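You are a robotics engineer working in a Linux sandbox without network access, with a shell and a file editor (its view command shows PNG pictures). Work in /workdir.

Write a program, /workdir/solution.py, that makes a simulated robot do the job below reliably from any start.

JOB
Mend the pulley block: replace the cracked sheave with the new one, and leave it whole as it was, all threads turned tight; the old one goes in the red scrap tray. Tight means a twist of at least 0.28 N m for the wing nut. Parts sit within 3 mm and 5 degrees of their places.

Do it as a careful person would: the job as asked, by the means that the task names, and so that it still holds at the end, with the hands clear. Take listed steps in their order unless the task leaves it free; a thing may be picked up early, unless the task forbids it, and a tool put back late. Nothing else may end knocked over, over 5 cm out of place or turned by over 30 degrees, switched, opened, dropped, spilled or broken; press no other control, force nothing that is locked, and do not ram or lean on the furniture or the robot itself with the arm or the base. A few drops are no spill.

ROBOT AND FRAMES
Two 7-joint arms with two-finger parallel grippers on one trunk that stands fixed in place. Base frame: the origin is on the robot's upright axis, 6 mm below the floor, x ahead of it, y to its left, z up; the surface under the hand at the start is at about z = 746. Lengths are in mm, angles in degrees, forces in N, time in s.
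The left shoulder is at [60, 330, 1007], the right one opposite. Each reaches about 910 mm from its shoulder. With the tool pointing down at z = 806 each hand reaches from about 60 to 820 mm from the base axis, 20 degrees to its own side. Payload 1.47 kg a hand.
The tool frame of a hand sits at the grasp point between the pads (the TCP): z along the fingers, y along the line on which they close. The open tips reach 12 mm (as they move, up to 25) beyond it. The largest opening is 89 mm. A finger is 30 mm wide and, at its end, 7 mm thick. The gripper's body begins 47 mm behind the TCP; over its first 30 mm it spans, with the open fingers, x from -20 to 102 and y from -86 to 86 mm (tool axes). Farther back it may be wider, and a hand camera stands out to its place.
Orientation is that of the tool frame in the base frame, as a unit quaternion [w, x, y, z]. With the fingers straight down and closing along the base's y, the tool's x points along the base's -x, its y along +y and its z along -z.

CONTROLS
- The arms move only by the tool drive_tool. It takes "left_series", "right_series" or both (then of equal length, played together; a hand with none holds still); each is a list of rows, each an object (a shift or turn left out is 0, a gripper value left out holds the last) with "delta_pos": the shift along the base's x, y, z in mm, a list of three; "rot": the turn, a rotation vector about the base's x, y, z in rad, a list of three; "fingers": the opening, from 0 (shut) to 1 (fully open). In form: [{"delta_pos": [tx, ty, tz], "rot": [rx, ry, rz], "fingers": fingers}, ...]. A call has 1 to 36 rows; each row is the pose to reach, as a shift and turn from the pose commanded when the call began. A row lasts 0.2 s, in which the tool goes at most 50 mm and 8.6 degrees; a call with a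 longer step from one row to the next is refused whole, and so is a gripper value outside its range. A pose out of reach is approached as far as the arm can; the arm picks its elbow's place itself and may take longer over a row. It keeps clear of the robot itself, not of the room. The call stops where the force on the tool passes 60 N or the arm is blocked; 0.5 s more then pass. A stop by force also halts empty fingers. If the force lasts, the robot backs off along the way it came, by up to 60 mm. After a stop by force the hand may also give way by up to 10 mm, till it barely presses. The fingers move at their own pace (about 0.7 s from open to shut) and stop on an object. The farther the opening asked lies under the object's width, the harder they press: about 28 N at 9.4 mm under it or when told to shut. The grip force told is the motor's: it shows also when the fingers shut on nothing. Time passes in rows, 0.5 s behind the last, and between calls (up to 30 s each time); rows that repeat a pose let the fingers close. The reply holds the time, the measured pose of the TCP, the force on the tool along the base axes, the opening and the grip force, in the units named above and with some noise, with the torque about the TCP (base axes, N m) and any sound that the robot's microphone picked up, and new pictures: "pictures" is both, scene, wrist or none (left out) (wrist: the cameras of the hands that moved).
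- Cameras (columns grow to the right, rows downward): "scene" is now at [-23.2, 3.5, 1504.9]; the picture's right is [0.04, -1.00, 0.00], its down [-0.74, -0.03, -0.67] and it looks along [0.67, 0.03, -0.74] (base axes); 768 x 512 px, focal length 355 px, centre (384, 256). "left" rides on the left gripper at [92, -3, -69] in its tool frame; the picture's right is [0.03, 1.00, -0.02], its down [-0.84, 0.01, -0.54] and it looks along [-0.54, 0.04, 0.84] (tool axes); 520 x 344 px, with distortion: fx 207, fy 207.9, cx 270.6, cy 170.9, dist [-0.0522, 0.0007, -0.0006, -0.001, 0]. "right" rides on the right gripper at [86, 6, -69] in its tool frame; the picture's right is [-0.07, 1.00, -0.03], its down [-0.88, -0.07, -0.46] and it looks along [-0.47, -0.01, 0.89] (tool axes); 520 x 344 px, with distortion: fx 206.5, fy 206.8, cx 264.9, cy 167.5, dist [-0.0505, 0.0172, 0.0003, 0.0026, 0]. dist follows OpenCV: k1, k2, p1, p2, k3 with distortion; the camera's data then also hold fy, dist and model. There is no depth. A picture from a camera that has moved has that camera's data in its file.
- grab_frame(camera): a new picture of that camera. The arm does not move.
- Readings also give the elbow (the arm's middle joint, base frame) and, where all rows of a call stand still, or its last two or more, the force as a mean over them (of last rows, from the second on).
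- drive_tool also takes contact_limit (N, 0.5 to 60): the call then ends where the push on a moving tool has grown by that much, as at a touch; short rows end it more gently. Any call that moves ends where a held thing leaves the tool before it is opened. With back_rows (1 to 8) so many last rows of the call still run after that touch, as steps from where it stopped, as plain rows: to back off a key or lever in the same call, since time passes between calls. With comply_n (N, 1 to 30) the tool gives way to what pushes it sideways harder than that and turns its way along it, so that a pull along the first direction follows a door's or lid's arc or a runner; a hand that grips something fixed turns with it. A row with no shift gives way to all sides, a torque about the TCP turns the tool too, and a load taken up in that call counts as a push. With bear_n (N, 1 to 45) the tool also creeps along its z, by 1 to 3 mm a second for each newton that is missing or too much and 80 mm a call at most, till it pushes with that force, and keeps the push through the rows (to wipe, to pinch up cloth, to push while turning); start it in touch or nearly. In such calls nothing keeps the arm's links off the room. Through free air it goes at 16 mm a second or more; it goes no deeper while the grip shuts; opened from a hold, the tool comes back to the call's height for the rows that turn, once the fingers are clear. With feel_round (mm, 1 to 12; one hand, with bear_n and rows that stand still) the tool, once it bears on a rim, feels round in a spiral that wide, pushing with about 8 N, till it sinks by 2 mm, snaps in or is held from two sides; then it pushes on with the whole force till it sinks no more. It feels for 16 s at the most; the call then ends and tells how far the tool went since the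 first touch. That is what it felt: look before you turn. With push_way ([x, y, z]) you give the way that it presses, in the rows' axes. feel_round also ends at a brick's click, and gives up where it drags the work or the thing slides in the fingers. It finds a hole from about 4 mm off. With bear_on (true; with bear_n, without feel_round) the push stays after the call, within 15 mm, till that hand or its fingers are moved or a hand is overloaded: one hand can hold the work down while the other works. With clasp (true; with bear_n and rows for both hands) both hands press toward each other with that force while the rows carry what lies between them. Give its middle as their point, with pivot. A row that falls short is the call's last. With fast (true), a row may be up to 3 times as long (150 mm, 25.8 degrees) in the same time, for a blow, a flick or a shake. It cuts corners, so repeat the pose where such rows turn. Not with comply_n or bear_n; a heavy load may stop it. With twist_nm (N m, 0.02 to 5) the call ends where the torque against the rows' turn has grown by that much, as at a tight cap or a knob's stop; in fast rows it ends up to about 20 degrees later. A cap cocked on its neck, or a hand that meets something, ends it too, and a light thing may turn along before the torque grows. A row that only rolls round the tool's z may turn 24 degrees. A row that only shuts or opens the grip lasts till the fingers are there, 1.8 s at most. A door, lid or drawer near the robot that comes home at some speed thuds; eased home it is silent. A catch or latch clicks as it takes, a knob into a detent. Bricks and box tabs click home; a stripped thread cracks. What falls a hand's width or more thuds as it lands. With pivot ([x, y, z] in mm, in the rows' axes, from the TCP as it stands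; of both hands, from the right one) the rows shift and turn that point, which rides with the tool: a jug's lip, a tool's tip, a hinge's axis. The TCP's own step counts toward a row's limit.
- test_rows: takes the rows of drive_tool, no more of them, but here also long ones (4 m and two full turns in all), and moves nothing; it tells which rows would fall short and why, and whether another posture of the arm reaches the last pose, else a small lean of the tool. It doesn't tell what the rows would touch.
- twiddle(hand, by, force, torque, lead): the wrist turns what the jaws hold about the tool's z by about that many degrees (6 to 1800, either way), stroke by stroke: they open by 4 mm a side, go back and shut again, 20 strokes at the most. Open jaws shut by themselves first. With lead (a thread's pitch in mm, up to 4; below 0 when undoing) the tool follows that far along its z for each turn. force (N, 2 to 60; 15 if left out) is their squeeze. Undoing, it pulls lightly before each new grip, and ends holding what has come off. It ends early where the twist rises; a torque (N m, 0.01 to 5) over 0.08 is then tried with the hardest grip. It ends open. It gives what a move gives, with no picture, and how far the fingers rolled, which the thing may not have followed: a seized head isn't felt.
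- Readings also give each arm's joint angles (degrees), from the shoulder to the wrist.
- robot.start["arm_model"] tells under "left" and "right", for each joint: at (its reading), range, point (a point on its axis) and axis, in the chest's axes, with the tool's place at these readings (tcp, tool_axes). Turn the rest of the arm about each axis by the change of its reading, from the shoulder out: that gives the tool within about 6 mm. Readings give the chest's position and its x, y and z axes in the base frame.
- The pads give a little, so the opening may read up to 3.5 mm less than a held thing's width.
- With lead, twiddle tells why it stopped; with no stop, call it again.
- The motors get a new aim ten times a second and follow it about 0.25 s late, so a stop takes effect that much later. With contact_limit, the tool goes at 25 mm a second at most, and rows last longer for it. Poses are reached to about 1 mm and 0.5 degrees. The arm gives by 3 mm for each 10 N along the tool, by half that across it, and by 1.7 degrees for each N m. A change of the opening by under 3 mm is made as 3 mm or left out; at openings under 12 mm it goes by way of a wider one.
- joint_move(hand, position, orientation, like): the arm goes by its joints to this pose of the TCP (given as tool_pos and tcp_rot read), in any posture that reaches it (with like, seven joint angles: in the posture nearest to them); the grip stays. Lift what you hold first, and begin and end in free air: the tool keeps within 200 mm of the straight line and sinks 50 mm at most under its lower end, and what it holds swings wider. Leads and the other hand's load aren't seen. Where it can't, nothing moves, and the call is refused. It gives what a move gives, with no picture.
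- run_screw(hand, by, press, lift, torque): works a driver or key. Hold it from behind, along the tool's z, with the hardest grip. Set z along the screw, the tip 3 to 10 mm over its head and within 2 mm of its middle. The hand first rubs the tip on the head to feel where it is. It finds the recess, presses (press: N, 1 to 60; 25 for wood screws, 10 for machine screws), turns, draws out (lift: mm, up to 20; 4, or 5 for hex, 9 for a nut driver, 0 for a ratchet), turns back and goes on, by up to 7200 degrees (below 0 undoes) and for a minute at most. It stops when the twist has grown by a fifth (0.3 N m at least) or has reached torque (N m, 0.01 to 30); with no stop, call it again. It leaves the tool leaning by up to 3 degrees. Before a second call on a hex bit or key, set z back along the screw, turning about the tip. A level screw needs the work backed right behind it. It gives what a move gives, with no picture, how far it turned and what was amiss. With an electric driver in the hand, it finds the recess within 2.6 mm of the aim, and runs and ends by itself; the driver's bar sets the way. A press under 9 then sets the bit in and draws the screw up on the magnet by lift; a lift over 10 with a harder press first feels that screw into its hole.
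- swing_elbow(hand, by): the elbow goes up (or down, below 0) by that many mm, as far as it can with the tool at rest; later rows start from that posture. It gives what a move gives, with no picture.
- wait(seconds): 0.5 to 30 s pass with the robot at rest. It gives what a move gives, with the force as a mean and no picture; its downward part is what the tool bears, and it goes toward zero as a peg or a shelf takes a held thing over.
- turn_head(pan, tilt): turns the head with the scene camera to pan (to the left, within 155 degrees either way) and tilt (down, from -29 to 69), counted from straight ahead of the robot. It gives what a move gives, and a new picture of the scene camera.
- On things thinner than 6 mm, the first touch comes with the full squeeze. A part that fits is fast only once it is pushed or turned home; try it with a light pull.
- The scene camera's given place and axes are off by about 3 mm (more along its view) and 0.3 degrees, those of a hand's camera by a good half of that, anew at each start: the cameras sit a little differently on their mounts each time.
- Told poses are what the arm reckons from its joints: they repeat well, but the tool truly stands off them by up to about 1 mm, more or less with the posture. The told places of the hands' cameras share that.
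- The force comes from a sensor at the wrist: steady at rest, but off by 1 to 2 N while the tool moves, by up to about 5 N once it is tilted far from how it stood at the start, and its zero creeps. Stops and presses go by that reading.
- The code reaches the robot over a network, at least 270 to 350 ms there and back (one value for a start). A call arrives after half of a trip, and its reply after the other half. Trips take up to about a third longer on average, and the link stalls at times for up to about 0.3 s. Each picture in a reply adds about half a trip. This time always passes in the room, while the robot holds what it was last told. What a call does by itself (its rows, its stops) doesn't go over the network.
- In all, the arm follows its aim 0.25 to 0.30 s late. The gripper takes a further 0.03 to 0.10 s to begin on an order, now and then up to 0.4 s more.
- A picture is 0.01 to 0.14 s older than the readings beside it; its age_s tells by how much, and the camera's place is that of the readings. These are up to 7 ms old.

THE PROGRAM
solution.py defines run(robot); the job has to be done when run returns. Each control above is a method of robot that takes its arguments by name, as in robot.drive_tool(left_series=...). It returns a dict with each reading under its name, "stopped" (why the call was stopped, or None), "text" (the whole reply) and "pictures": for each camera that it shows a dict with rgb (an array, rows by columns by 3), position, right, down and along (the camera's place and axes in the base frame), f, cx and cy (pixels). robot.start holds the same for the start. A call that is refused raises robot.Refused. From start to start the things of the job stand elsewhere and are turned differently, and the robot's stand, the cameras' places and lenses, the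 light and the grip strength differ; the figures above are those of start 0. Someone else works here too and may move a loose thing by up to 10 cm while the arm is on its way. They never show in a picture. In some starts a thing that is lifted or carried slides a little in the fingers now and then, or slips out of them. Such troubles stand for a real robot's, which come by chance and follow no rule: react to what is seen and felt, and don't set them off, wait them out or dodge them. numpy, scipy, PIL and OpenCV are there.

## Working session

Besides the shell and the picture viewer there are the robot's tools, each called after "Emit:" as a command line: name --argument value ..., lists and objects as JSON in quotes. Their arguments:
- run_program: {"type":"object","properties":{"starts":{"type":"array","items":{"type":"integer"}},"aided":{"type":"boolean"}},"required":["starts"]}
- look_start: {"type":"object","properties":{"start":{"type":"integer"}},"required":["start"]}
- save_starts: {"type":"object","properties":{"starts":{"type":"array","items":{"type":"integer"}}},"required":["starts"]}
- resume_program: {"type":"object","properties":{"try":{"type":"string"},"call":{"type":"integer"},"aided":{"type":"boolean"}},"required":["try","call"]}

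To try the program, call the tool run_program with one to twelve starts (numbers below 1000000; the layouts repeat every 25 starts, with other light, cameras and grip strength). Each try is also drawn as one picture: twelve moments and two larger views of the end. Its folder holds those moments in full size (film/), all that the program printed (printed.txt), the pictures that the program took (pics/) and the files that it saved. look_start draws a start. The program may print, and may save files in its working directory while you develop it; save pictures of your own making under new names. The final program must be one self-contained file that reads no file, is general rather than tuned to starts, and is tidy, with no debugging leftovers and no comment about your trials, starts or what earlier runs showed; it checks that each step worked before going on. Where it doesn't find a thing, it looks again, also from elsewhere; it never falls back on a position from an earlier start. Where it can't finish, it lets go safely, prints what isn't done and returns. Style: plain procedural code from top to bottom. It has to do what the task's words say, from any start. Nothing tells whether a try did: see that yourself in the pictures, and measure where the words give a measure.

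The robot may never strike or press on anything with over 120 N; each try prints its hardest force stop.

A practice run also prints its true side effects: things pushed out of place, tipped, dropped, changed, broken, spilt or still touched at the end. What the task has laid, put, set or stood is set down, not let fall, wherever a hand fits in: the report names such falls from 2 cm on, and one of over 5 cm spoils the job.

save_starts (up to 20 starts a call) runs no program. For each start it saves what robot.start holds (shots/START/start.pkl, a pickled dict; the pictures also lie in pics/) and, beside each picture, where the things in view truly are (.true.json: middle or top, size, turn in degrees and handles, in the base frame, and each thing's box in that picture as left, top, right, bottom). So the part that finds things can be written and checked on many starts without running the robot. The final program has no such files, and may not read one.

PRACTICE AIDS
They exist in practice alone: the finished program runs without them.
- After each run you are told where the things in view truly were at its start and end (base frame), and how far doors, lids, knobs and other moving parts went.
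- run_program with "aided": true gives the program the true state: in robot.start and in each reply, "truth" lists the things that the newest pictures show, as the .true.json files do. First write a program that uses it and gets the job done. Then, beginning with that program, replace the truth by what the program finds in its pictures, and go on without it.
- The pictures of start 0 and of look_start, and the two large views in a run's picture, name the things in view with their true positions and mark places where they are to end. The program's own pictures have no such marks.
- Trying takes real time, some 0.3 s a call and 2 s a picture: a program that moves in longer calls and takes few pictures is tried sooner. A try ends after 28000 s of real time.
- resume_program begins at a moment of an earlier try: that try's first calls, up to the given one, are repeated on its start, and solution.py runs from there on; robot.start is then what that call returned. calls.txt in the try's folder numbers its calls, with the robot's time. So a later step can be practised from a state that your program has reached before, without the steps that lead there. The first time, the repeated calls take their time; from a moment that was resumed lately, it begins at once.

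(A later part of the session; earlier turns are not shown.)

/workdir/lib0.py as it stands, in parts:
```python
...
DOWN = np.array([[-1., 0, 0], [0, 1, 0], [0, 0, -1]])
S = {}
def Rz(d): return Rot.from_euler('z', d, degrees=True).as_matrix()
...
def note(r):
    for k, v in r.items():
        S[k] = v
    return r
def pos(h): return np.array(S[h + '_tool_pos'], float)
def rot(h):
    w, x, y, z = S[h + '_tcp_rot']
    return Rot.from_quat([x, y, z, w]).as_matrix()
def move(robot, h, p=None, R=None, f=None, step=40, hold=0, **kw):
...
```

View /workdir/mine/o1.png

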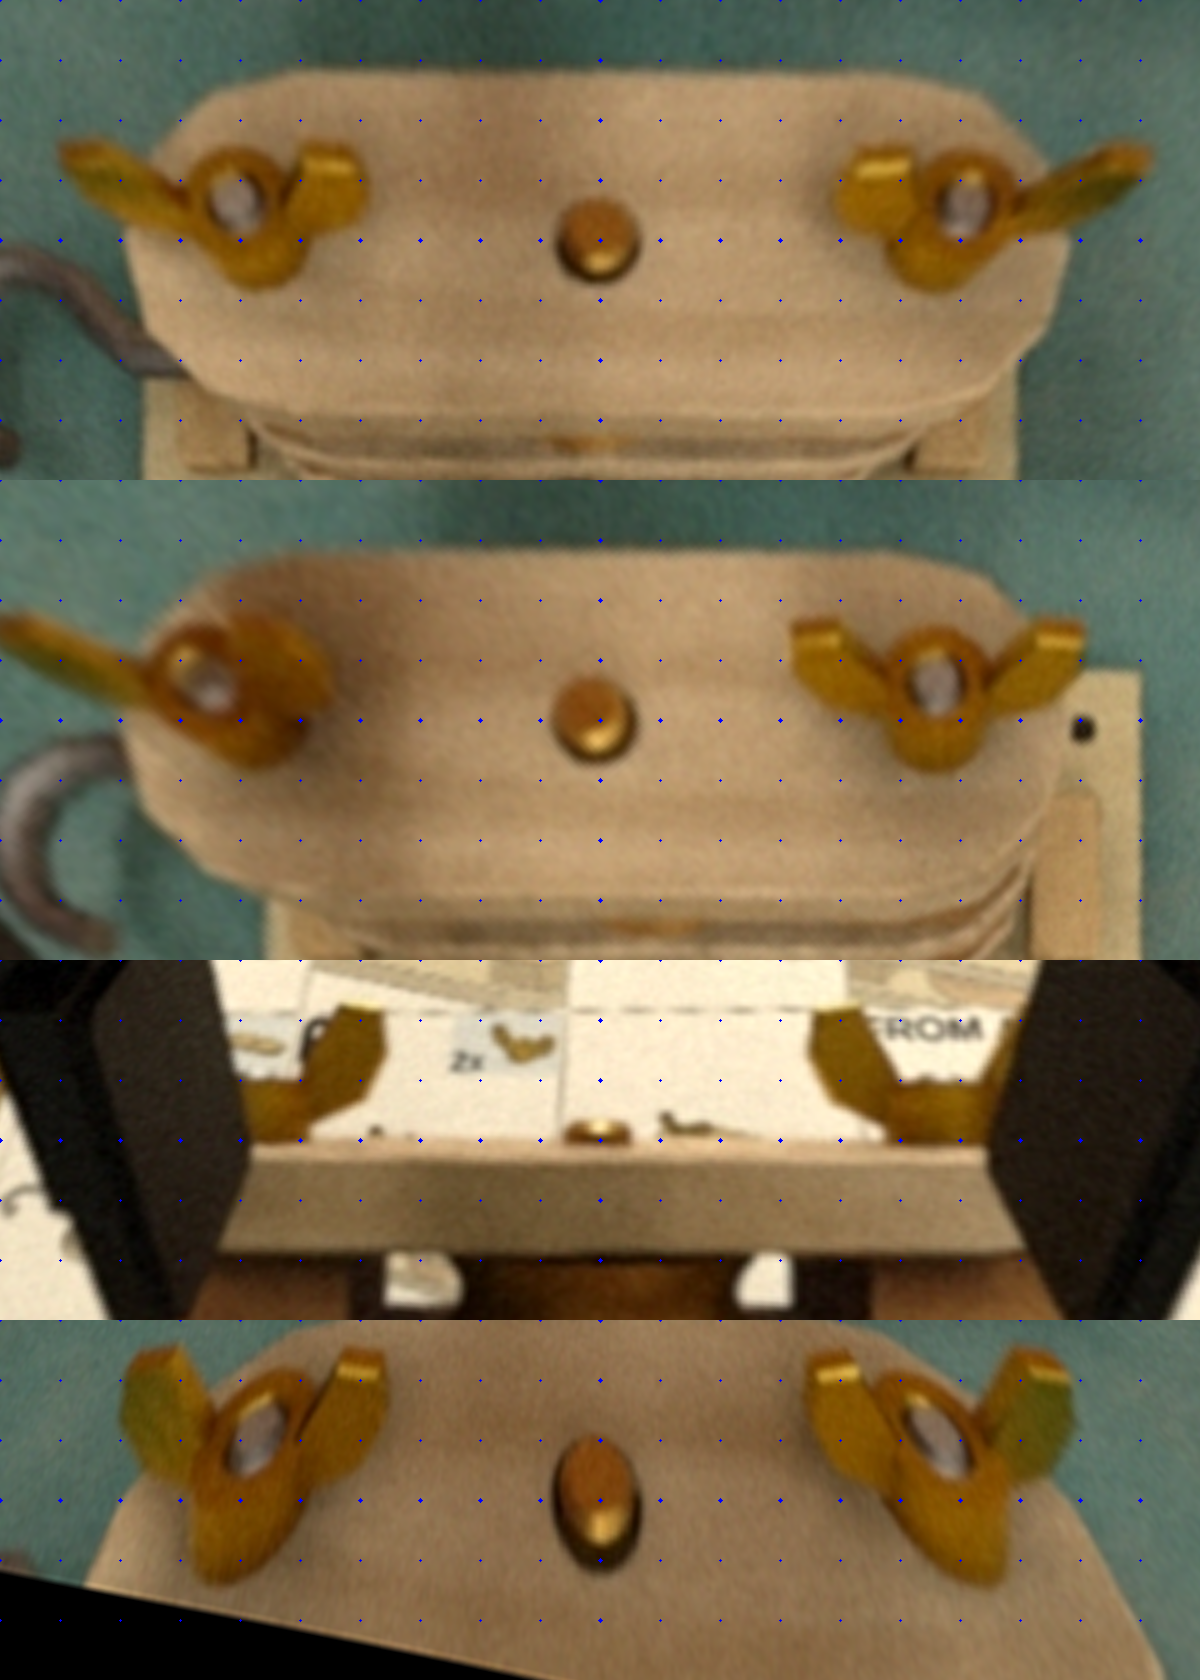

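```bash
cd /workdir && cat >> lib0.py <<'EOF'
def extra(r):
    skip = ('left_', 'right_', 'chest', 'head', 'time')
    return [l for l in r['text'].split('\n') if not l.startswith(skip)]
def show(r, h):
    note(r)
    print('  t', r['time'], 'pos', pos(h), 'yaw', round(math.degrees(math.atan2(-rot(h)[1,0], -rot(h)[0,0])),1), 'gap', S[h + '_finger_gap'], 'gf', S[h+'_gripper_force'], 'F', S[h + '_force'], 'T', S[h+'_torque'], 'q', S[h+'_joint angles'], r['stopped'], extra(r))
def tr(robot, h, name='wing nut'):
    r = robot.grab_frame(camera=h)
    print('   TRUTH', [(t['name'], t['centre'], t['yaw'], t['tilt']) for t in r['truth'] if name in t['name']])
EOF
cat lib0.py > solution.py; cat >> solution.py <<'EOF'
def run(robot):
    note(robot.start)
    c = np.array([663.6, 27, 832])
    n = np.array([660.9, 83.9, 832])
    h = 'left'
    R = Rz(92.7) @ DOWN
    show(move(robot, h, c + [0, 0, 100], R, f=0), h)
    move(robot, h, c + [0, 0, 40], R); tr(robot, h)
    show(move(robot, h, c + [0, 0, 20], R, step=1, contact_limit=3), h)
    show(robot.wait(seconds=0.5), h)
    move(robot, h, c + [0, 0, 70], R)
    move(robot, h, n + [0, 0, 70], R, f=25)
    move(robot, h, n + [0, 0, 37], R); tr(robot, h)
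    move(robot, h, n + [0, 0, 37], R)
    show(move(robot, h, f=0, hold=3), h); tr(robot, h)
    for i in range(14):
        r = robot.twiddle(hand=h, by=-360, lead=-1.25, force=25, torque=1.0)
        show(r, h); tr(robot, h)
        if S[h + '_finger_gap'] < 8: break
    move(robot, h, pos(h) + [0, 0, 30]); tr(robot, h)
EOF
```

```text
(no output)
```

Emit:
run_program --starts '[0]' --aided true

```text
start 0: the program ran to its end; ended at 473 s after 40 calls; force stops 0; side effects: block nut0 was turned back after it was tightened; picture: runs/005_start0/film.png
truly, at the start (base frame, mm): new sheave middle [571.0, -285.0, 754.0], turned 85.0 degrees; middle cheek middle [664.0, 27.0, 804.0], turned -87.0 degrees; sheave middle [664.0, 27.0, 808.0], turned -87.0 degrees; top cheek middle [664.0, 27.0, 825.0], turned -87.0 degrees; wing nut middle [661.0, 84.0, 844.0], turned -87.0 degrees; wing nut middle [666.0, -30.0, 844.0], turned -87.0 degrees; cracked sheave middle [664.0, 27.0, 780.0], turned -87.0 degrees; red scrap tray inside top [667.0, 396.0, 749.0], turned -97.0 degrees
truly, at the end (base frame, mm): new sheave middle [571.0, -285.0, 754.0], turned 85.0 degrees; middle cheek middle [664.0, 26.0, 804.0], turned -87.0 degrees; sheave middle [663.0, 26.0, 808.0], turned -86.0 degrees; top cheek middle [663.0, 26.0, 825.0], turned -86.0 degrees; wing nut middle [660.0, 83.0, 844.0], turned 43.0 degrees; wing nut middle [667.0, -31.0, 844.0], turned -86.0 degrees; cracked sheave middle [663.0, 26.0, 780.0], turned -86.0 degrees; red scrap tray inside top [667.0, 396.0, 749.0], turned -97.0 degrees; hook cheek middle [661.0, 64.0, 801.0], turned -87.0 degrees; leaflet middle [897.0, 31.0, 878.0], turned -95.0 degrees; red scrap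 tray middle [667.0, 396.0, 761.0], turned -97.0 degrees
.5, 65.3, 110.3] None ['fingers rolled: -360.0', 'strokes: 3']
   TRUTH [('wing nut', [660.0, 83.0, 844.0], 93.0, 0), ('wing nut', [667.0, -31.0, 844.0], -86.0, 0)]
  t 252.8 pos [660.1  81.9 875.1] yaw -87.3 gap 12.8 gf 0.0 F [0.0, -0.2, -0.3] T [0.02, 0.0, -0.01] q [32.7, 41.4, -14.6, 74.2, 9.1, 65.7, 110.6] None ['fingers rolled: -360.0', 'strokes: 3']
   TRUTH [('wing nut', [660.0, 83.0, 844.0], 93.0, 0), ('wing nut', [667.0, -30.0, 844.0], -87.0, 0)]
  t 286.1 pos [659.3  82.2 877.1] yaw -87.5 gap 12.8 gf 0.2 F [0.0, 0.1, -0.3] T [-0.01, 0.01, 0.01] q [32.2, 40.6, -13.8, 75.1, 9.1, 65.1, 110.3] None ['fingers rolled: -360.0', 'strokes: 3']
   TRUTH [('wing nut', [660.0, 83.0, 844.0], 93.0, 0), ('wing nut', [667.0, -31.0, 844.0], -87.0, 0)]
  t 326.7 pos [659.8  83.  878.2] yaw -87.5 gap 12.8 gf 0.0 F [-0.1, -0.1, -0.3] T [0.01, -0.01, 0.0] q [31.9, 40.8, -13.6, 74.6, 8.7, 65.6, 110.5] None ['fingers rolled: -360.0', 'strokes: 3']
   TRUTH [('wing nut', [660.0, 83.0, 844.0], 92.0, 0), ('wing nut', [667.0, -31.0, 844.0], -87.0, 0)]
  t 364.5 pos [660.2  82.3 877.4] yaw -87.2 gap 12.8 gf 0.0 F [-0.1, 0.0, -0.2] T [0.01, -0.01, 0.0] q [31.8, 40.3, -13.4, 75.6, 8.9, 64.4, 110.5] None ['fingers rolled: -360.0', 'strokes: 3']
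   TRUTH [('wing nut', [661.0, 83.0, 844.0], 93.0, 0), ('wing nut', [667.0, -30.0, 844.0], -87.0, 0)]
  t 402.3 pos [659.4  83.  878.5] yaw -86.9 gap 12.8 gf 0.1 F [0.0, -0.2, -0.3] T [0.03, 0.0, 0.0] q [32.3, 40.1, -13.7, 75.8, 8.2, 64.4, 111.3] None ['fingers rolled: -360.0', 'strokes: 3']
   TRUTH [('wing nut', [660.0, 83.0, 844.0], 93.0, 0), ('wing nut', [667.0, -31.0, 844.0], -87.0, 0)]
  t 451.2 pos [659.3  82.7 879. ] yaw -74.3 gap 12.8 gf 0.2 F [-0.1, 0.0, -0.5] T [-0.01, -0.02, 0.01] q [34.0, 40.7, -16.0, 75.0, 9.4, 65.3, 123.4] None ['fingers rolled: -360.0', 'strokes: 5']
   TRUTH [('wing nut', [660.0, 83.0, 844.0], 105.0, 0), ('wing nut', [667.0, -31.0, 844.0], -86.0, 0)]
  t 469.6 pos [659.6  82.2 878. ] yaw 145.7 gap 0.0 gf 22.8 F [0.0, 0.0, -0.2] T [-0.01, 0.0, 0.0] q [16.6, 39.7, 9.2, 76.0, -8.3, 64.1, -7.1] the grip shut on nothing ['fingers rolled: -40.0', 'strokes: 1', 'stopped: the grip shut on nothing']
   TRUTH [('wing nut', [660.0, 83.0, 844.0], 43.0, 0), ('wing nut', [667.0, -31.0, 844.0], -86.0, 0)]
move left [659.6  82.2 908. ] -> [659.9  82.3 907.3] gap 0.0 gf 22.8 F [0.0, -0.2, -0.3] T [0.02, 0.0, 0.01] None
   TRUTH [('wing nut', [660.0, 83.0, 844.0], 43.0, 0), ('wing nut', [667.0, -31.0, 844.0], -86.0, 0)]
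```

```bash
cd /workdir && cat $(ls -d runs/* | tail -1)/printed.txt
```

```text
move left [663.6  27.  932. ] -> [663.9  26.7 932.3] gap 0.0 gf 22.9 F [0.0, 0.1, 0.0] T [-0.02, 0.0, 0.01] None
  t 3.5 pos [663.9  26.7 932.3] yaw 92.8 gap 0.0 gf 22.9 F [0.0, 0.1, 0.0] T [-0.02, 0.0, 0.01] q [50.8, 57.0, -54.7, 52.6, 43.3, 86.9, -77.0] None ["left joints allow a turn about the tool's z of: [100.0, -250.0]"]
move left [663.6  27.  872. ] -> [663.2  26.9 871.6] gap 0.0 gf 22.6 F [0.1, -0.3, 0.2] T [0.02, 0.01, 0.01] None
   TRUTH [('wing nut', [661.0, 84.0, 844.0], -87.0, 0), ('wing nut', [666.0, -30.0, 844.0], -87.0, 0)]
move left [663.6  27.  852. ] -> [663.3  27.4 859.5] gap 0.0 gf 22.3 F [0.1, -0.1, 0.5] T [0.03, 0.03, 0.02] stopped in row 16 (left hand): the force on the tool changed by as much as was asked; the commanded pose now lies on the row's line, as far along as the tool got
  t 9.4 pos [663.3  27.4 859.5] yaw 92.8 gap 0.0 gf 22.3 F [0.1, -0.1, 0.5] T [0.03, 0.03, 0.02] q [54.5, 60.3, -54.8, 61.8, 46.5, 78.0, -80.1] stopped in row 16 (left hand): the force on the tool changed by as much as was asked; the commanded pose now lies on the row's line, as far along as the tool got ["left joints allow a turn about the tool's z of: [100.0, -260.0]", "stopped in row 16 (left hand): the force on the tool changed by as much as was asked; the commanded pose now lies on the row's line, as far along as the tool got"]
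  t 10.8 pos [663.4  27.4 859.5] yaw 92.8 gap 0.0 gf 22.8 F [0.0, -0.2, 0.1] T [0.02, 0.01, 0.01] q [54.5, 60.4, -54.8, 61.8, 46.5, 78.0, -80.1] None []
move left [663.6  27.  902. ] -> [664.   27.3 901.9] gap 0.0 gf 22.9 F [-0.1, 0.2, -0.1] T [-0.02, -0.01, 0.02] None
move left [660.9  83.9 902. ] -> [660.8  83.3 902.3] gap 24.8 gf 0.0 F [0.0, -0.3, -0.5] T [0.04, 0.01, 0.0] None
move left [660.9  83.9 869. ] -> [661.5  84.6 869.8] gap 24.8 gf 0.0 F [-0.1, -0.1, -0.1] T [0.01, -0.01, 0.0] None
   TRUTH [('wing nut', [661.0, 84.0, 844.0], -87.0, 0), ('wing nut', [666.0, -30.0, 844.0], -87.0, 0)]
move left [660.9  83.9 869. ] -> [660.7  83.7 868.7] gap 24.8 gf 0.1 F [0.1, 0.0, 0.0] T [-0.01, 0.01, 0.0] None
move left None -> [660.9  83.6 868.5] gap 4.0 gf 25.5 F [1.0, -0.6, 0.0] T [0.01, 0.0, 0.06] None
  t 18.8 pos [660.9  83.6 868.5] yaw 92.3 gap 4.0 gf 25.5 F [1.0, -0.6, 0.0] T [0.01, 0.0, 0.06] q [55.9, 54.9, -56.2, 72.5, 44.6, 74.8, -87.0] None ["left joints allow a turn about the tool's z of: [100.0, -270.0]"]
   TRUTH [('wing nut', [661.0, 84.0, 844.0], -88.0, 0), ('wing nut', [666.0, -30.0, 844.0], -87.0, 0)]
  t 46.1 pos [660.3  82.9 869.6] yaw -88.1 gap 12.8 gf 0.0 F [-0.2, 0.0, -0.2] T [0.0, -0.02, 0.01] q [55.4, 54.2, -55.2, 72.6, 43.9, 74.5, 92.8] None ['fingers rolled: -360.0', 'strokes: 3']
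   TRUTH [('wing nut', [660.0, 84.0, 844.0], 92.0, 0), ('wing nut', [666.0, -30.0, 844.0], -87.0, 0)]
  t 80.2 pos [659.9  83.8 870.5] yaw -88.4 gap 12.8 gf 0.2 F [-0.2, -0.2, -0.1] T [0.01, -0.03, 0.01] q [46.3, 45.7, -36.5, 75.1, 27.7, 67.4, 99.5] None ['fingers rolled: -360.0', 'strokes: 3']
   TRUTH [('wing nut', [660.0, 84.0, 844.0], 92.0, 0), ('wing nut', [666.0, -30.0, 844.0], -87.0, 0)]
  t 113.3 pos [659.8  83.8 871.7] yaw -87.9 gap 12.8 gf 0.1 F [-0.2, -0.1, -0.3] T [0.01, -0.03, 0.01] q [40.1, 43.0, -26.1, 75.1, 18.5, 65.8, 104.8] None ['fingers rolled: -360.0', 'strokes: 3']
   TRUTH [('wing nut', [660.0, 84.0, 844.0], 92.0, 0), ('wing nut', [667.0, -30.0, 844.0], -87.0, 0)]
  t 145.9 pos [659.8  82.5 872.2] yaw -88.1 gap 12.8 gf 0.0 F [0.0, -0.1, -0.3] T [0.01, -0.01, 0.01] q [36.4, 42.0, -20.2, 74.9, 13.7, 65.3, 107.3] None ['fingers rolled: -360.0', 'strokes: 3']
   TRUTH [('wing nut', [660.0, 83.0, 844.0], 92.0, 0), ('wing nut', [667.0, -31.0, 844.0], -87.0, 0)]
  t 186.0 pos [659.7  82.2 873.2] yaw -88.2 gap 12.8 gf 0.0 F [0.0, -0.2, -0.2] T [0.03, 0.01, 0.0] q [34.6, 41.7, -17.2, 74.6, 10.8, 65.4, 108.9] None ['fingers rolled: -360.0', 'strokes: 3']
   TRUTH [('wing nut', [660.0, 83.0, 844.0], 92.0, 0), ('wing nut', [667.0, -30.0, 844.0], -87.0, 0)]
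  t 219.8 pos [659.3  82.3 874.1] yaw -87.6 gap 12.8 gf 0.1 F [-0.1, -0.1, -0.3] T [0.01, -0.03, 0.01] q [33.6, 41.3, -15.6, 74.7, 9.5, 65.3, 110.3] None ['fingers rolled: -360.0', 'strokes: 3']
   TRUTH [('wing nut', [660.0, 83.0, 844.0], 93.0, 0), ('wing nut', [667.0, -31.0, 844.0], -86.0, 0)]
  t 252.8 pos [660.1  81.9 875.1] yaw -87.3 gap 12.8 gf 0.0 F [0.0, -0.2, -0.3] T [0.02, 0.0, -0.01] q [32.7, 41.4, -14.6, 74.2, 9.1, 65.7, 110.6] None ['fingers rolled: -360.0', 'strokes: 3']
   TRUTH [('wing nut', [660.0, 83.0, 844.0], 93.0, 0), ('wing nut', [667.0, -30.0, 844.0], -87.0, 0)]
  t 286.1 pos [659.3  82.2 877.1] yaw -87.5 gap 12.8 gf 0.2 F [0.0, 0.1, -0.3] T [-0.01, 0.01, 0.01] q [32.2, 40.6, -13.8, 75.1, 9.1, 65.1, 110.3] None ['fingers rolled: -360.0', 'strokes: 3']
   TRUTH [('wing nut', [660.0, 83.0, 844.0], 93.0, 0), ('wing nut', [667.0, -31.0, 844.0], -87.0, 0)]
  t 326.7 pos [659.8  83.  878.2] yaw -87.5 gap 12.8 gf 0.0 F [-0.1, -0.1, -0.3] T [0.01, -0.01, 0.0] q [31.9, 40.8, -13.6, 74.6, 8.7, 65.6, 110.5] None ['fingers rolled: -360.0', 'strokes: 3']
   TRUTH [('wing nut', [660.0, 83.0, 844.0], 92.0, 0), ('wing nut', [667.0, -31.0, 844.0], -87.0, 0)]
  t 364.5 pos [660.2  82.3 877.4] yaw -87.2 gap 12.8 gf 0.0 F [-0.1, 0.0, -0.2] T [0.01, -0.01, 0.0] q [31.8, 40.3, -13.4, 75.6, 8.9, 64.4, 110.5] None ['fingers rolled: -360.0', 'strokes: 3']
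   TRUTH [('wing nut', [661.0, 83.0, 844.0], 93.0, 0), ('wing nut', [667.0, -30.0, 844.0], -87.0, 0)]
  t 402.3 pos [659.4  83.  878.5] yaw -86.9 gap 12.8 gf 0.1 F [0.0, -0.2, -0.3] T [0.03, 0.0, 0.0] q [32.3, 40.1, -13.7, 75.8, 8.2, 64.4, 111.3] None ['fingers rolled: -360.0', 'strokes: 3']
   TRUTH [('wing nut', [660.0, 83.0, 844.0], 93.0, 0), ('wing nut', [667.0, -31.0, 844.0], -87.0, 0)]
  t 451.2 pos [659.3  82.7 879. ] yaw -74.3 gap 12.8 gf 0.2 F [-0.1, 0.0, -0.5] T [-0.01, -0.02, 0.01] q [34.0, 40.7, -16.0, 75.0, 9.4, 65.3, 123.4] None ['fingers rolled: -360.0', 'strokes: 5']
   TRUTH [('wing nut', [660.0, 83.0, 844.0], 105.0, 0), ('wing nut', [667.0, -31.0, 844.0], -86.0, 0)]
  t 469.6 pos [659.6  82.2 878. ] yaw 145.7 gap 0.0 gf 22.8 F [0.0, 0.0, -0.2] T [-0.01, 0.0, 0.0] q [16.6, 39.7, 9.2, 76.0, -8.3, 64.1, -7.1] the grip shut on nothing ['fingers rolled: -40.0', 'strokes: 1', 'stopped: the grip shut on nothing']
   TRUTH [('wing nut', [660.0, 83.0, 844.0], 43.0, 0), ('wing nut', [667.0, -31.0, 844.0], -86.0, 0)]
move left [659.6  82.2 908. ] -> [659.9  82.3 907.3] gap 0.0 gf 22.8 F [0.0, -0.2, -0.3] T [0.02, 0.0, 0.01] None
   TRUTH [('wing nut', [660.0, 83.0, 844.0], 43.0, 0), ('wing nut', [667.0, -31.0, 844.0], -86.0, 0)]
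```

```bash
cd /workdir && cat > lib1.py <<'EOF'
import math, pickle
import numpy as np, cv2
from scipy.spatial.transform import Rotation as Rot

DOWN = np.array([[-1., 0, 0], [0, 1, 0], [0, 0, -1]])
S = {}
CMD = {}
def Rz(d): return Rot.from_euler('z', d, degrees=True).as_matrix()
def Ry(d): return Rot.from_euler('y', d, degrees=True).as_matrix()
def Rx(d): return Rot.from_euler('x', d, degrees=True).as_matrix()
def note(r):
    for k, v in r.items():
        S[k] = v
    return r
def pos(h): return np.array(S[h + '_tool_pos'], float)
def rot(h):
    w, x, y, z = S[h + '_tcp_rot']
    return Rot.from_quat([x, y, z, w]).as_matrix()
def begin(robot):
    note(robot.start)
    for h in ('left', 'right'): CMD[h] = (pos(h), rot(h))
def extra(r):
    skip = ('left_', 'right_', 'chest', 'head', 'time', 'left joints', 'right joints')
    return [l[:150] for l in r['text'].split('\n') if not l.startswith(skip)]
def show(r, h, tag=''):
    note(r)
    e = np.degrees(Rot.from_matrix(rot(h) @ CMD[h][1].T).as_rotvec())
    print(tag, r['time'], pos(h), 'e', np.round(pos(h) - CMD[h][0], 1), np.round(e, 1), 'gap', S[h + '_finger_gap'], S[h+'_gripper_force'], 'F', S[h + '_force'], 'T', S[h+'_torque'], 'q7', S[h+'_joint angles'][6], *extra(r))
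def move(robot, h, p=None, R=None, f=None, step=40, hold=0, d=None, turn=None, astep=8, **kw):
    p0, R0 = CMD[h]
    if d is None: d = np.zeros(3) if p is None else np.array(p, float) - p0
    d = np.array(d, float)
    rv = np.zeros(3) if R is None else Rot.from_matrix(R @ R0.T).as_rotvec()
    if turn is not None: rv = np.radians([0, 0, turn])
    n = max(1, int(math.ceil(max(np.linalg.norm(d) / step, np.degrees(np.linalg.norm(rv)) / astep))))
    rows = []
    for i in list(range(1, n + 1)) + [n] * hold:
        row = {'delta_pos': (d * i / n).tolist(), 'rot': (rv * i / n).tolist()}
        if f is not None: row['fingers'] = f / 89
        rows.append(row)
    r = note(robot.drive_tool(**{h + '_series': rows}, **kw))
    k = 1
    if r['stopped']:
        if np.linalg.norm(rv) > 0.05:
            ks = np.linspace(0, 1, 1001)
            k = ks[np.argmin((Rot.from_rotvec(ks[:, None] * rv) * Rot.from_matrix(R0 @ rot(h).T)).magnitude())]
        elif np.linalg.norm(d) > 0: k = (pos(h) - p0) @ d / (d @ d)
    CMD[h] = (p0 + k * d, Rot.from_rotvec(k * rv).as_matrix() @ R0)
    show(r, h, h[0])
    return r
def snap(robot, h, name, what=None):
    r = robot.grab_frame(camera=h)
    p = r['pictures'][h]
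    pickle.dump({'pic': p, 'S': {k: v for k, v in S.items() if k != 'pictures'}, 'truth': r.get('truth')}, open(name + '.pkl', 'wb'))
    if what: print('   TRUTH', name, [(t['name'], t['centre'], t['yaw'], t['tilt']) for t in r['truth'] if what in t['name']])
    return p
EOF
cat lib1.py > solution.py; cat >> solution.py <<'EOF'
def run(robot):
    begin(robot)
    n = np.array([660.9, 83.9, 832])
    h = 'left'
    R = Rz(92.7) @ DOWN
    move(robot, h, n + [0, 0, 70], R, f=56)
    show(robot.wait(seconds=0.5), h, 'w')
    move(robot, h, n + [0, 0, 35.5], R); snap(robot, h, 'n_open', 'wing')
    show(robot.wait(seconds=0.5), h, 'w')
    for i in range(20):
        move(robot, h, f=0)
        if i == 0: snap(robot, h, 'n_shut', 'wing')
        try:
            move(robot, h, turn=180, d=[0, 0, 0.6], astep=20, hold=2)
        except robot.Refused as e:
            print('refused', e)
            move(robot, h, turn=180, d=[0, 0, 0.6], hold=2)
        fz = S[h + '_force'][2]
        move(robot, h, d=[0, 0, 1.5 + 0.3 * fz], hold=2)
        snap(robot, h, f'n_{i}', 'wing')
        if S[h + '_force'][2] > -1.5: break
        move(robot, h, d=[0, 0, -1.5], hold=2)
        move(robot, h, f=56)
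        move(robot, h, turn=-180, astep=23)
    move(robot, h, d=[0, 0, 8]); snap(robot, h, 'up8', 'wing')
    move(robot, h, d=[0, 0, 20]); snap(robot, h, 'up28', 'wing')
EOF
```

```text
(no output)
```

Emit:
run_program --starts '[0]' --aided true

```text
start 0: the program ran to its end; ended at 165 s after 98 calls; force stops 0; side effects: block nut0 is still touched; picture: runs/006_start0/film.png
truly, at the start (base frame, mm): new sheave middle [571.0, -285.0, 754.0], turned 85.0 degrees; middle cheek middle [664.0, 27.0, 804.0], turned -87.0 degrees; sheave middle [664.0, 27.0, 808.0], turned -87.0 degrees; top cheek middle [664.0, 27.0, 825.0], turned -87.0 degrees; wing nut middle [661.0, 84.0, 844.0], turned -87.0 degrees; wing nut middle [666.0, -30.0, 844.0], turned -87.0 degrees; cracked sheave middle [664.0, 27.0, 780.0], turned -87.0 degrees; red scrap tray inside top [667.0, 396.0, 749.0], turned -97.0 degrees
truly, at the end (base frame, mm): new sheave middle [571.0, -285.0, 754.0], turned 85.0 degrees; middle cheek middle [664.0, 27.0, 804.0], turned -87.0 degrees; sheave middle [663.0, 27.0, 808.0], turned -87.0 degrees; top cheek middle [664.0, 27.0, 825.0], turned -87.0 degrees; wing nut middle [661.0, 84.0, 881.0], turned 93.0 degrees; wing nut middle [667.0, -30.0, 844.0], turned -87.0 degrees; cracked sheave middle [664.0, 27.0, 780.0], turned -87.0 degrees; red scrap tray inside top [667.0, 396.0, 749.0], turned -97.0 degrees; hook cheek middle [662.0, 65.0, 801.0], turned -87.0 degrees; leaflet middle [897.0, 31.0, 878.0], turned -95.0 degrees; red scrap tray middle [667.0, 396.0, 761.0], turned -97.0 degrees
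 [-0.2 -0.1  0.1] gap 4.0 25.8 F [0.2, -0.3, -0.2] T [0.03, -0.02, 0.03] q7 87.1
l 136.6 [660.5  83.8 874.5] e [-0.4 -0.1 -1.5] [-0.2 -0.1  0.1] gap 4.0 26.0 F [0.0, -1.7, -2.6] T [-0.02, -0.01, 0.01] q7 86.9
   TRUTH n_10 [('wing nut', [661.0, 84.0, 850.0], 93.0, 0), ('wing nut', [667.0, -29.0, 844.0], -87.0, 0)]
l 138.7 [660.8  84.  874.5] e [-0.1  0.1  0. ] [-0.2 -0.1  0.1] gap 4.0 25.6 F [-0.4, -0.6, -0.3] T [0.0, 0.0, 0.0] q7 86.9
l 140.1 [660.9  84.2 874.6] e [0.  0.3 0.1] [-0.2 -0.1  0.1] gap 55.6 0.1 F [0.0, -0.1, -0.2] T [0.02, 0.0, 0.01] q7 86.9
l 142.7 [661.   83.9 874.8] e [0.1 0.  0.3] [ 0.   0.  -0.3] gap 55.6 0.1 F [-0.1, -0.2, -0.1] T [0.02, -0.01, 0.01] q7 -87.9
l 144.4 [660.8  83.9 874.7] e [-0.1  0.   0.2] [0.  0.  0.1] gap 4.0 26.0 F [-0.8, -0.2, -0.2] T [0.02, -0.01, 0.0] q7 -87.7
l 147.4 [660.7  84.1 875.7] e [-0.2  0.2  0.6] [0.2 0.  0.2] gap 4.0 26.1 F [-1.1, 2.2, -0.4] T [0.0, -0.01, -0.03] q7 87.2
l 148.9 [660.7  84.  875.7] e [-0.2  0.1 -0.7] [0.  0.  0.1] gap 4.0 25.4 F [0.2, 0.8, -2.7] T [0.03, -0.02, 0.04] q7 86.9
   TRUTH n_11 [('wing nut', [661.0, 84.0, 851.0], -87.0, 0), ('wing nut', [667.0, -30.0, 844.0], -87.0, 0)]
l 150.9 [660.8  84.  875.7] e [-0.1  0.1  0.8] [ 0.   0.  -0.1] gap 4.0 25.8 F [-0.4, 0.2, -0.3] T [-0.01, 0.02, 0.02] q7 86.9
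l 152.4 [660.8  84.  875.9] e [-0.1  0.1  1. ] [ 0.   0.  -0.1] gap 56.1 0.0 F [-0.1, -0.1, -0.5] T [0.0, -0.01, 0.0] q7 86.9
l 154.9 [660.6  83.4 874.8] e [-0.3 -0.5 -0.1] [ 0.2  0.  -0.3] gap 56.1 0.1 F [-0.2, 0.0, -0.2] T [-0.01, -0.04, 0.01] q7 -87.8
l 156.4 [660.6  83.6 875.2] e [-0.3 -0.3  0.3] [0.2 0.  0.1] gap 4.0 26.2 F [-0.8, -0.3, -0.1] T [0.03, -0.03, -0.01] q7 -87.6
l 159.5 [660.6  83.4 875.2] e [-0.3 -0.5 -0.3] [0.  0.  0.1] gap 4.0 26.0 F [-0.1, -0.1, -0.3] T [-0.01, 0.0, 0.0] q7 86.9
l 160.9 [660.6  83.6 877.2] e [-0.3 -0.3  0.2] [ 0.   0.  -0.1] gap 4.0 26.1 F [0.0, -0.3, -0.6] T [0.05, 0.01, -0.01] q7 86.9
   TRUTH n_12 [('wing nut', [661.0, 84.0, 853.0], 93.0, 0), ('wing nut', [667.0, -30.0, 844.0], -87.0, 0)]
l 162.5 [661.3  84.  884.6] e [ 0.4  0.1 -0.4] [ 0.   0.  -0.1] gap 4.0 25.9 F [-0.1, -0.1, -0.8] T [0.02, -0.01, 0.01] q7 87.2
   TRUTH up8 [('wing nut', [661.0, 84.0, 861.0], 93.0, 0), ('wing nut', [667.0, -30.0, 844.0], -87.0, 0)]
l 164.1 [660.6  84.1 904.8] e [-0.3  0.2 -0.2] [ 0.   0.  -0.1] gap 4.0 25.8 F [0.1, -0.3, -0.6] T [0.04, 0.02, 0.0] q7 87.9
   TRUTH up28 [('wing nut', [661.0, 84.0, 881.0], 93.0, 0), ('wing nut', [667.0, -30.0, 844.0], -87.0, 0)]
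```

```bash
cd /workdir; cat $(ls -d runs/* | tail -1)/printed.txt | cut -c1-190 | head -60
```

```text
l 3.1 [661.3  83.8 901.9] e [ 0.4 -0.1 -0.1] [0.1 0.2 0.2] gap 56.1 0.1 F [0.5, -0.3, 0.0] T [0.04, 0.06, 0.0] q7 -85.1
w 4.5 [660.8  84.2 901.3] e [-0.1  0.3 -0.7] [0.1 0.2 0.1] gap 56.1 0.1 F [0.0, -0.1, 0.0] T [0.01, -0.01, 0.01] q7 -85.3
l 5.7 [660.3  84.  867.3] e [-0.6  0.1 -0.2] [0.  0.  0.1] gap 56.1 0.0 F [0.0, -0.1, 0.0] T [0.0, 0.0, 0.01] q7 -87.0
   TRUTH n_open [('wing nut', [661.0, 84.0, 844.0], -87.0, 0), ('wing nut', [666.0, -30.0, 844.0], -87.0, 0)]
w 7.6 [660.3  84.  867.6] e [-0.6  0.1  0.1] [0.  0.  0.1] gap 56.1 0.1 F [0.0, 0.0, 0.0] T [0.0, -0.01, 0.01] q7 -87.0
l 9.2 [660.5  84.2 868.1] e [-0.4  0.3  0.6] [0.  0.  0.1] gap 4.0 26.3 F [0.4, 0.2, 0.9] T [-0.03, -0.02, 0.02] q7 -87.0
   TRUTH n_shut [('wing nut', [661.0, 84.0, 844.0], -87.0, 0), ('wing nut', [666.0, -30.0, 844.0], -87.0, 0)]
l 12.8 [660.6  83.4 868.6] e [-0.3 -0.5  0.5] [ 0.1 -0.1  0.1] gap 4.0 26.3 F [0.1, 0.0, -0.1] T [-0.02, -0.02, 0.03] q7 87.3
l 14.3 [660.6  83.4 868.6] e [-0.3 -0.5 -1. ] [ 0.1 -0.1  0.1] gap 4.0 25.9 F [0.3, 0.0, -2.6] T [-0.02, -0.03, 0.03] q7 87.3
   TRUTH n_0 [('wing nut', [661.0, 84.0, 844.0], 93.0, 0), ('wing nut', [667.0, -30.0, 844.0], -87.0, 0)]
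l 16.4 [660.6  83.4 868.6] e [-0.3 -0.5  0.5] [ 0.1 -0.1  0.1] gap 4.0 25.9 F [-0.4, 0.1, -0.2] T [-0.02, -0.01, 0.02] q7 87.2
l 17.9 [660.7  83.2 867.8] e [-0.2 -0.7 -0.3] [ 0.1 -0.1  0.1] gap 56.5 0.0 F [0.0, -0.1, -0.2] T [0.0, 0.0, -0.01] q7 87.3
l 20.3 [661.1  84.  869. ] e [0.2 0.1 0.9] [ 0.2  0.  -0.4] gap 56.5 0.0 F [-0.1, -0.1, -0.1] T [0.02, -0.02, 0.01] q7 -87.3
l 21.8 [660.7  83.8 868.6] e [-0.2 -0.1  0.5] [ 0.2  0.  -0.2] gap 4.0 26.1 F [-1.1, 0.0, -0.1] T [0.0, -0.03, 0.03] q7 -87.1
l 24.9 [661.   84.2 869.2] e [0.1 0.3 0.5] [-0.1 -0.1  0.2] gap 4.0 25.7 F [0.4, 0.3, -0.1] T [0.02, -0.02, 0.0] q7 87.2
l 26.4 [661.   84.2 869.2] e [ 0.1  0.3 -0.9] [-0.2 -0.   0.1] gap 4.0 26.0 F [0.2, 0.1, -2.2] T [0.02, -0.04, 0.0] q7 87.1
   TRUTH n_1 [('wing nut', [661.0, 84.0, 845.0], -87.0, 0), ('wing nut', [667.0, -30.0, 844.0], -87.0, 0)]
l 28.4 [661.   84.2 869.2] e [0.1 0.3 0.6] [-0.2 -0.   0.1] gap 4.0 25.9 F [-0.3, 0.0, -0.2] T [0.03, 0.0, 0.0] q7 87.1
l 30.2 [661.   84.2 869.3] e [0.1 0.3 0.7] [-0.1 -0.1  0.1] gap 55.6 0.1 F [-0.1, -0.2, -0.3] T [0.02, -0.02, -0.01] q7 87.1
l 32.7 [661.   83.9 868.6] e [ 0.1  0.  -0. ] [ 0.2  0.  -0.1] gap 55.6 0.0 F [0.1, 0.0, -0.6] T [-0.01, 0.02, 0.01] q7 -87.2
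l 34.6 [661.   83.9 868.9] e [0.1 0.  0.3] [0.2 0.  0.1] gap 4.0 26.0 F [0.3, 0.0, -0.1] T [-0.01, 0.02, 0.02] q7 -87.1
l 37.7 [660.4  83.9 869.7] e [-0.5  0.   0.5] [-0.1 -0.2  0.1] gap 4.0 25.6 F [-0.2, 0.3, 0.0] T [0.0, 0.01, 0.03] q7 87.2
l 39.2 [660.4  83.9 869.7] e [-0.5  0.  -1. ] [-0.1 -0.1  0.1] gap 4.0 26.0 F [0.3, -0.1, -2.6] T [0.01, -0.01, 0.02] q7 87.1
   TRUTH n_2 [('wing nut', [661.0, 84.0, 845.0], 93.0, 0), ('wing nut', [667.0, -30.0, 844.0], -87.0, 0)]
l 41.3 [660.4  83.9 869.7] e [-0.5  0.   0.5] [-0.1 -0.1  0.1] gap 4.0 26.6 F [-0.2, -0.1, -0.3] T [0.0, 0.02, 0.01] q7 87.1
l 42.7 [660.4  83.8 869.8] e [-0.5 -0.1  0.6] [-0.1 -0.1  0.1] gap 55.6 0.2 F [-0.1, -0.1, -0.2] T [0.01, -0.01, 0.0] q7 87.1
l 45.2 [660.7  83.2 868.8] e [-0.2 -0.7 -0.4] [ 0.  -0.2 -0.3] gap 55.6 0.1 F [-0.3, 0.1, -0.2] T [-0.02, -0.04, 0.01] q7 -87.4
l 46.9 [661.3  83.5 871. ] e [ 0.4 -0.4  1.8] [ 0.  -0.2 -0. ] gap 4.0 25.3 F [-0.7, 0.1, 2.4] T [-0.01, -0.01, 0.01] q7 -87.2
l 49.9 [660.7  84.3 871.5] e [-0.2  0.4  1.7] [ 0.1 -0.1  0.1] gap 4.0 25.6 F [-1.2, 2.0, 2.7] T [0.01, 0.0, -0.02] q7 87.2
l 51.4 [660.8  83.5 871.5] e [-0.1 -0.4 -0.7] [ 0.2  0.  -0.1] gap 4.0 25.4 F [0.0, 1.6, -2.1] T [0.04, -0.02, 0.02] q7 87.2
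   TRUTH n_3 [('wing nut', [661.0, 83.0, 846.0], -87.0, 0), ('wing nut', [667.0, -30.0, 844.0], -87.0, 0)]
l 53.4 [661.   83.5 871.4] e [ 0.1 -0.4  0.7] [ 0.1 -0.1 -0.1] gap 4.0 26.6 F [-0.7, 0.6, 1.5] T [0.04, 0.0, 0.0] q7 87.1
l 54.9 [660.5  83.3 870.8] e [-0.4 -0.6  0.1] [ 0.2  0.  -0.1] gap 56.1 0.1 F [-0.1, 0.0, -0.1] T [0.0, -0.01, 0.0] q7 87.1
l 57.4 [660.9  83.7 870.8] e [ 0.  -0.2  0.1] [ 0.   0.  -0.1] gap 56.1 0.2 F [-0.3, -0.1, -0.1] T [0.02, -0.04, 0.0] q7 -87.3
l 58.9 [660.9  84.  870.8] e [0.  0.1 0.1] [ 0.  -0.2  0.1] gap 4.0 26.1 F [-0.4, 0.0, -0.2] T [0.02, -0.05, -0.01] q7 -87.1
l 62.0 [660.8  83.3 871.5] e [-0.1 -0.6  0.2] [-0.1 -0.1  0.2] gap 4.0 26.1 F [0.1, -0.5, -0.1] T [0.03, -0.01, 0.0] q7 87.2
l 63.5 [660.8  83.3 871.5] e [-0.1 -0.6 -1.2] [-0.1 -0.1  0.1] gap 4.0 25.6 F [0.1, -0.2, -2.5] T [0.03, -0.02, 0.0] q7 87.2
   TRUTH n_4 [('wing nut', [661.0, 84.0, 847.0], 93.0, 0), ('wing nut', [667.0, -29.0, 844.0], -87.0, 0)]
l 65.5 [660.8  83.3 871.5] e [-0.1 -0.6  0.3] [-0.1 -0.1  0.1] gap 4.0 26.2 F [-0.6, 0.0, -0.1] T [0.01, 0.0, 0.0] q7 87.2
l 67.0 [660.8  83.3 871.6] e [-0.1 -0.6  0.4] [-0.1 -0.1  0.1] gap 56.5 0.0 F [-0.3, -0.1, -0.1] T [0.01, -0.03, 0.0] q7 87.2
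l 69.5 [660.8  83.5 871.3] e [-0.1 -0.4  0.1] [ 0.1  0.1 -0.3] gap 56.5 0.0 F [-0.1, 0.0, -0.2] T [0.0, -0.01, 0.0] q7 -87.3
l 70.9 [660.8  83.5 871.4] e [-0.1 -0.4  0.2] [ 0.2  0.  -0.1] gap 4.0 25.8 F [0.0, -0.2, -0.3] T [0.02, 0.0, -0.02] q7 -87.2
l 74.0 [660.6  84.3 872.1] e [-0.3  0.4  0.3] [ 0.  -0.2  0.3] gap 4.0 25.3 F [-1.2, 2.6, -0.2] T [0.0, -0.02, -0.05] q7 87.3
l 75.5 [660.6  84.3 872.1] e [-0.3  0.4 -1.2] [-0.1 -0.1  0.1] gap 4.0 25.9 F [0.0, 0.9, -2.5] T [0.02, -0.04, 0.03] q7 87.1
   TRUTH n_5 [('wing nut', [661.0, 84.0, 847.0], -87.0, 0), ('wing nut', [667.0, -30.0, 844.0], -87.0, 0)]
l 77.5 [660.7  84.3 872.1] e [-0.2  0.4  0.3] [-0.1 -0.1  0.1] gap 4.0 25.7 F [-0.4, 0.2, -0.2] T [0.0, -0.03, 0.01] q7 87.0
l 79.0 [660.7  84.1 872.3] e [-0.2  0.2  0.5] [-0.1 -0.1  0.1] gap 55.6 0.1 F [-0.2, -0.1, -0.1] T [0.01, -0.03, -0.01] q7 87.0
l 81.5 [660.8  83.4 871.2] e [-0.1 -0.5 -0.6] [ 0.2  0.  -0.1] gap 55.6 0.0 F [-0.1, -0.3, -0.4] T [0.04, -0.02, 0.01] q7 -87.3
l 82.9 [660.9  83.7 871.9] e [ 0.  -0.2  0.1] [0.2 0.  0.1] gap 4.0 25.4 F [-1.3, 0.0, -0.2] T [0.03, -0.02, -0.01] q7 -87.1
l 86.1 [660.8  83.3 872.6] e [-0.1 -0.6  0.2] [-0.1 -0.1  0.1] gap 4.0 26.3 F [-0.6, 0.2, -0.2] T [0.0, -0.03, 0.03] q7 86.9
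l 87.5 [660.8  83.3 872.6] e [-0.1 -0.6 -1.2] [-0.1 -0.1 -0.1] gap 4.0 25.8 F [0.0, 0.1, -2.6] T [-0.01, -0.02, 0.02] q7 86.9
   TRUTH n_6 [('wing nut', [661.0, 84.0, 848.0], 93.0, 0), ('wing nut', [667.0, -30.0, 844.0], -87.0, 0)]
l 89.5 [660.8  83.3 872.6] e [-0.1 -0.6  0.3] [-0.1 -0.2 -0.1] gap 4.0 26.0 F [-0.5, 0.1, -0.2] T [-0.01, 0.0, 0.02] q7 86.9
l 91.2 [660.8  83.3 872.7] e [-0.1 -0.6  0.4] [-0.1 -0.2 -0.1] gap 55.6 0.0 F [-0.1, 0.0, -0.3] T [0.0, -0.01, 0.0] q7 86.9
l 93.7 [661.1  83.5 872.2] e [ 0.2 -0.4 -0.1] [ 0.1  0.1 -0.1] gap 55.6 0.0 F [0.2, 0.3, -0.3] T [-0.04, 0.03, 0.0] q7 -87.4
l 95.1 [661.   83.5 872.2] e [ 0.1 -0.4 -0.1] [0.1 0.1 0.1] gap 4.0 25.7 F [-1.1, -0.1, -0.3] T [0.03, -0.01, -0.03] q7 -87.3
l 98.2 [660.9  83.4 872.9] e [ 0.  -0.5 -0. ] [-0.1 -0.1 -0.1] gap 4.0 26.2 F [-0.4, 0.3, -0.2] T [0.01, -0.01, 0.01] q7 86.9
l 99.8 [660.8  83.4 872.9] e [-0.1 -0.5 -1.4] [-0.1 -0.1 -0.1] gap 4.0 25.9 F [0.1, 0.0, -2.6] T [0.02, -0.02, 0.0] q7 86.8
   TRUTH n_7 [('wing nut', [661.0, 84.0, 849.0], -87.0, 0), ('wing nut', [667.0, -30.0, 844.0], -87.0, 0)]
l 102.0 [660.9  83.4 872.9] e [ 0.  -0.5  0.1] [-0.1 -0.1 -0.2] gap 4.0 26.2 F [-0.5, 0.0, -0.1] T [0.02, -0.02, 0.0] q7 86.8
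```

```bash
cd /workdir && cat >> vis.py <<'EOF'
def L(run,n):
    import glob
    d=glob.glob(f'runs/{run:03d}_*')[0]
    return pickle.load(open(f'{d}/{n}.pkl','rb'))
def sheet(ims,cols,path):
    h=max(i.shape[0] for i in ims);w=max(i.shape[1] for i in ims)
    rows=(len(ims)+cols-1)//cols
    out=np.zeros((rows*h,cols*w,3),np.uint8)
    for k,i in enumerate(ims): out[k//cols*h:k//cols*h+i.shape[0],k%cols*w:k%cols*w+i.shape[1]]=i
    cv2.imwrite(path,out)
def crop(p,x0,y0,x1,y1,s=3):
    return cv2.resize(np.ascontiguousarray(p['rgb'][y0:y1,x0:x1,::-1]),None,fx=s,fy=s,interpolation=cv2.INTER_CUBIC)
EOF
python3 -c "
from vis import *
sheet([crop(L(6,n)['pic'],180,130,350,270,4) for n in ['n_open','n_shut','up8','up28']],2,'mine/v3.png')
"; tail -8 runs/006_start0/calls.txt
```

```text
91 156.4 s drive_tool
92 159.5 s drive_tool
93 160.9 s drive_tool
94 161.3 s grab_frame
95 162.5 s drive_tool
96 162.9 s grab_frame
97 164.1 s drive_tool
98 164.5 s grab_frame
```

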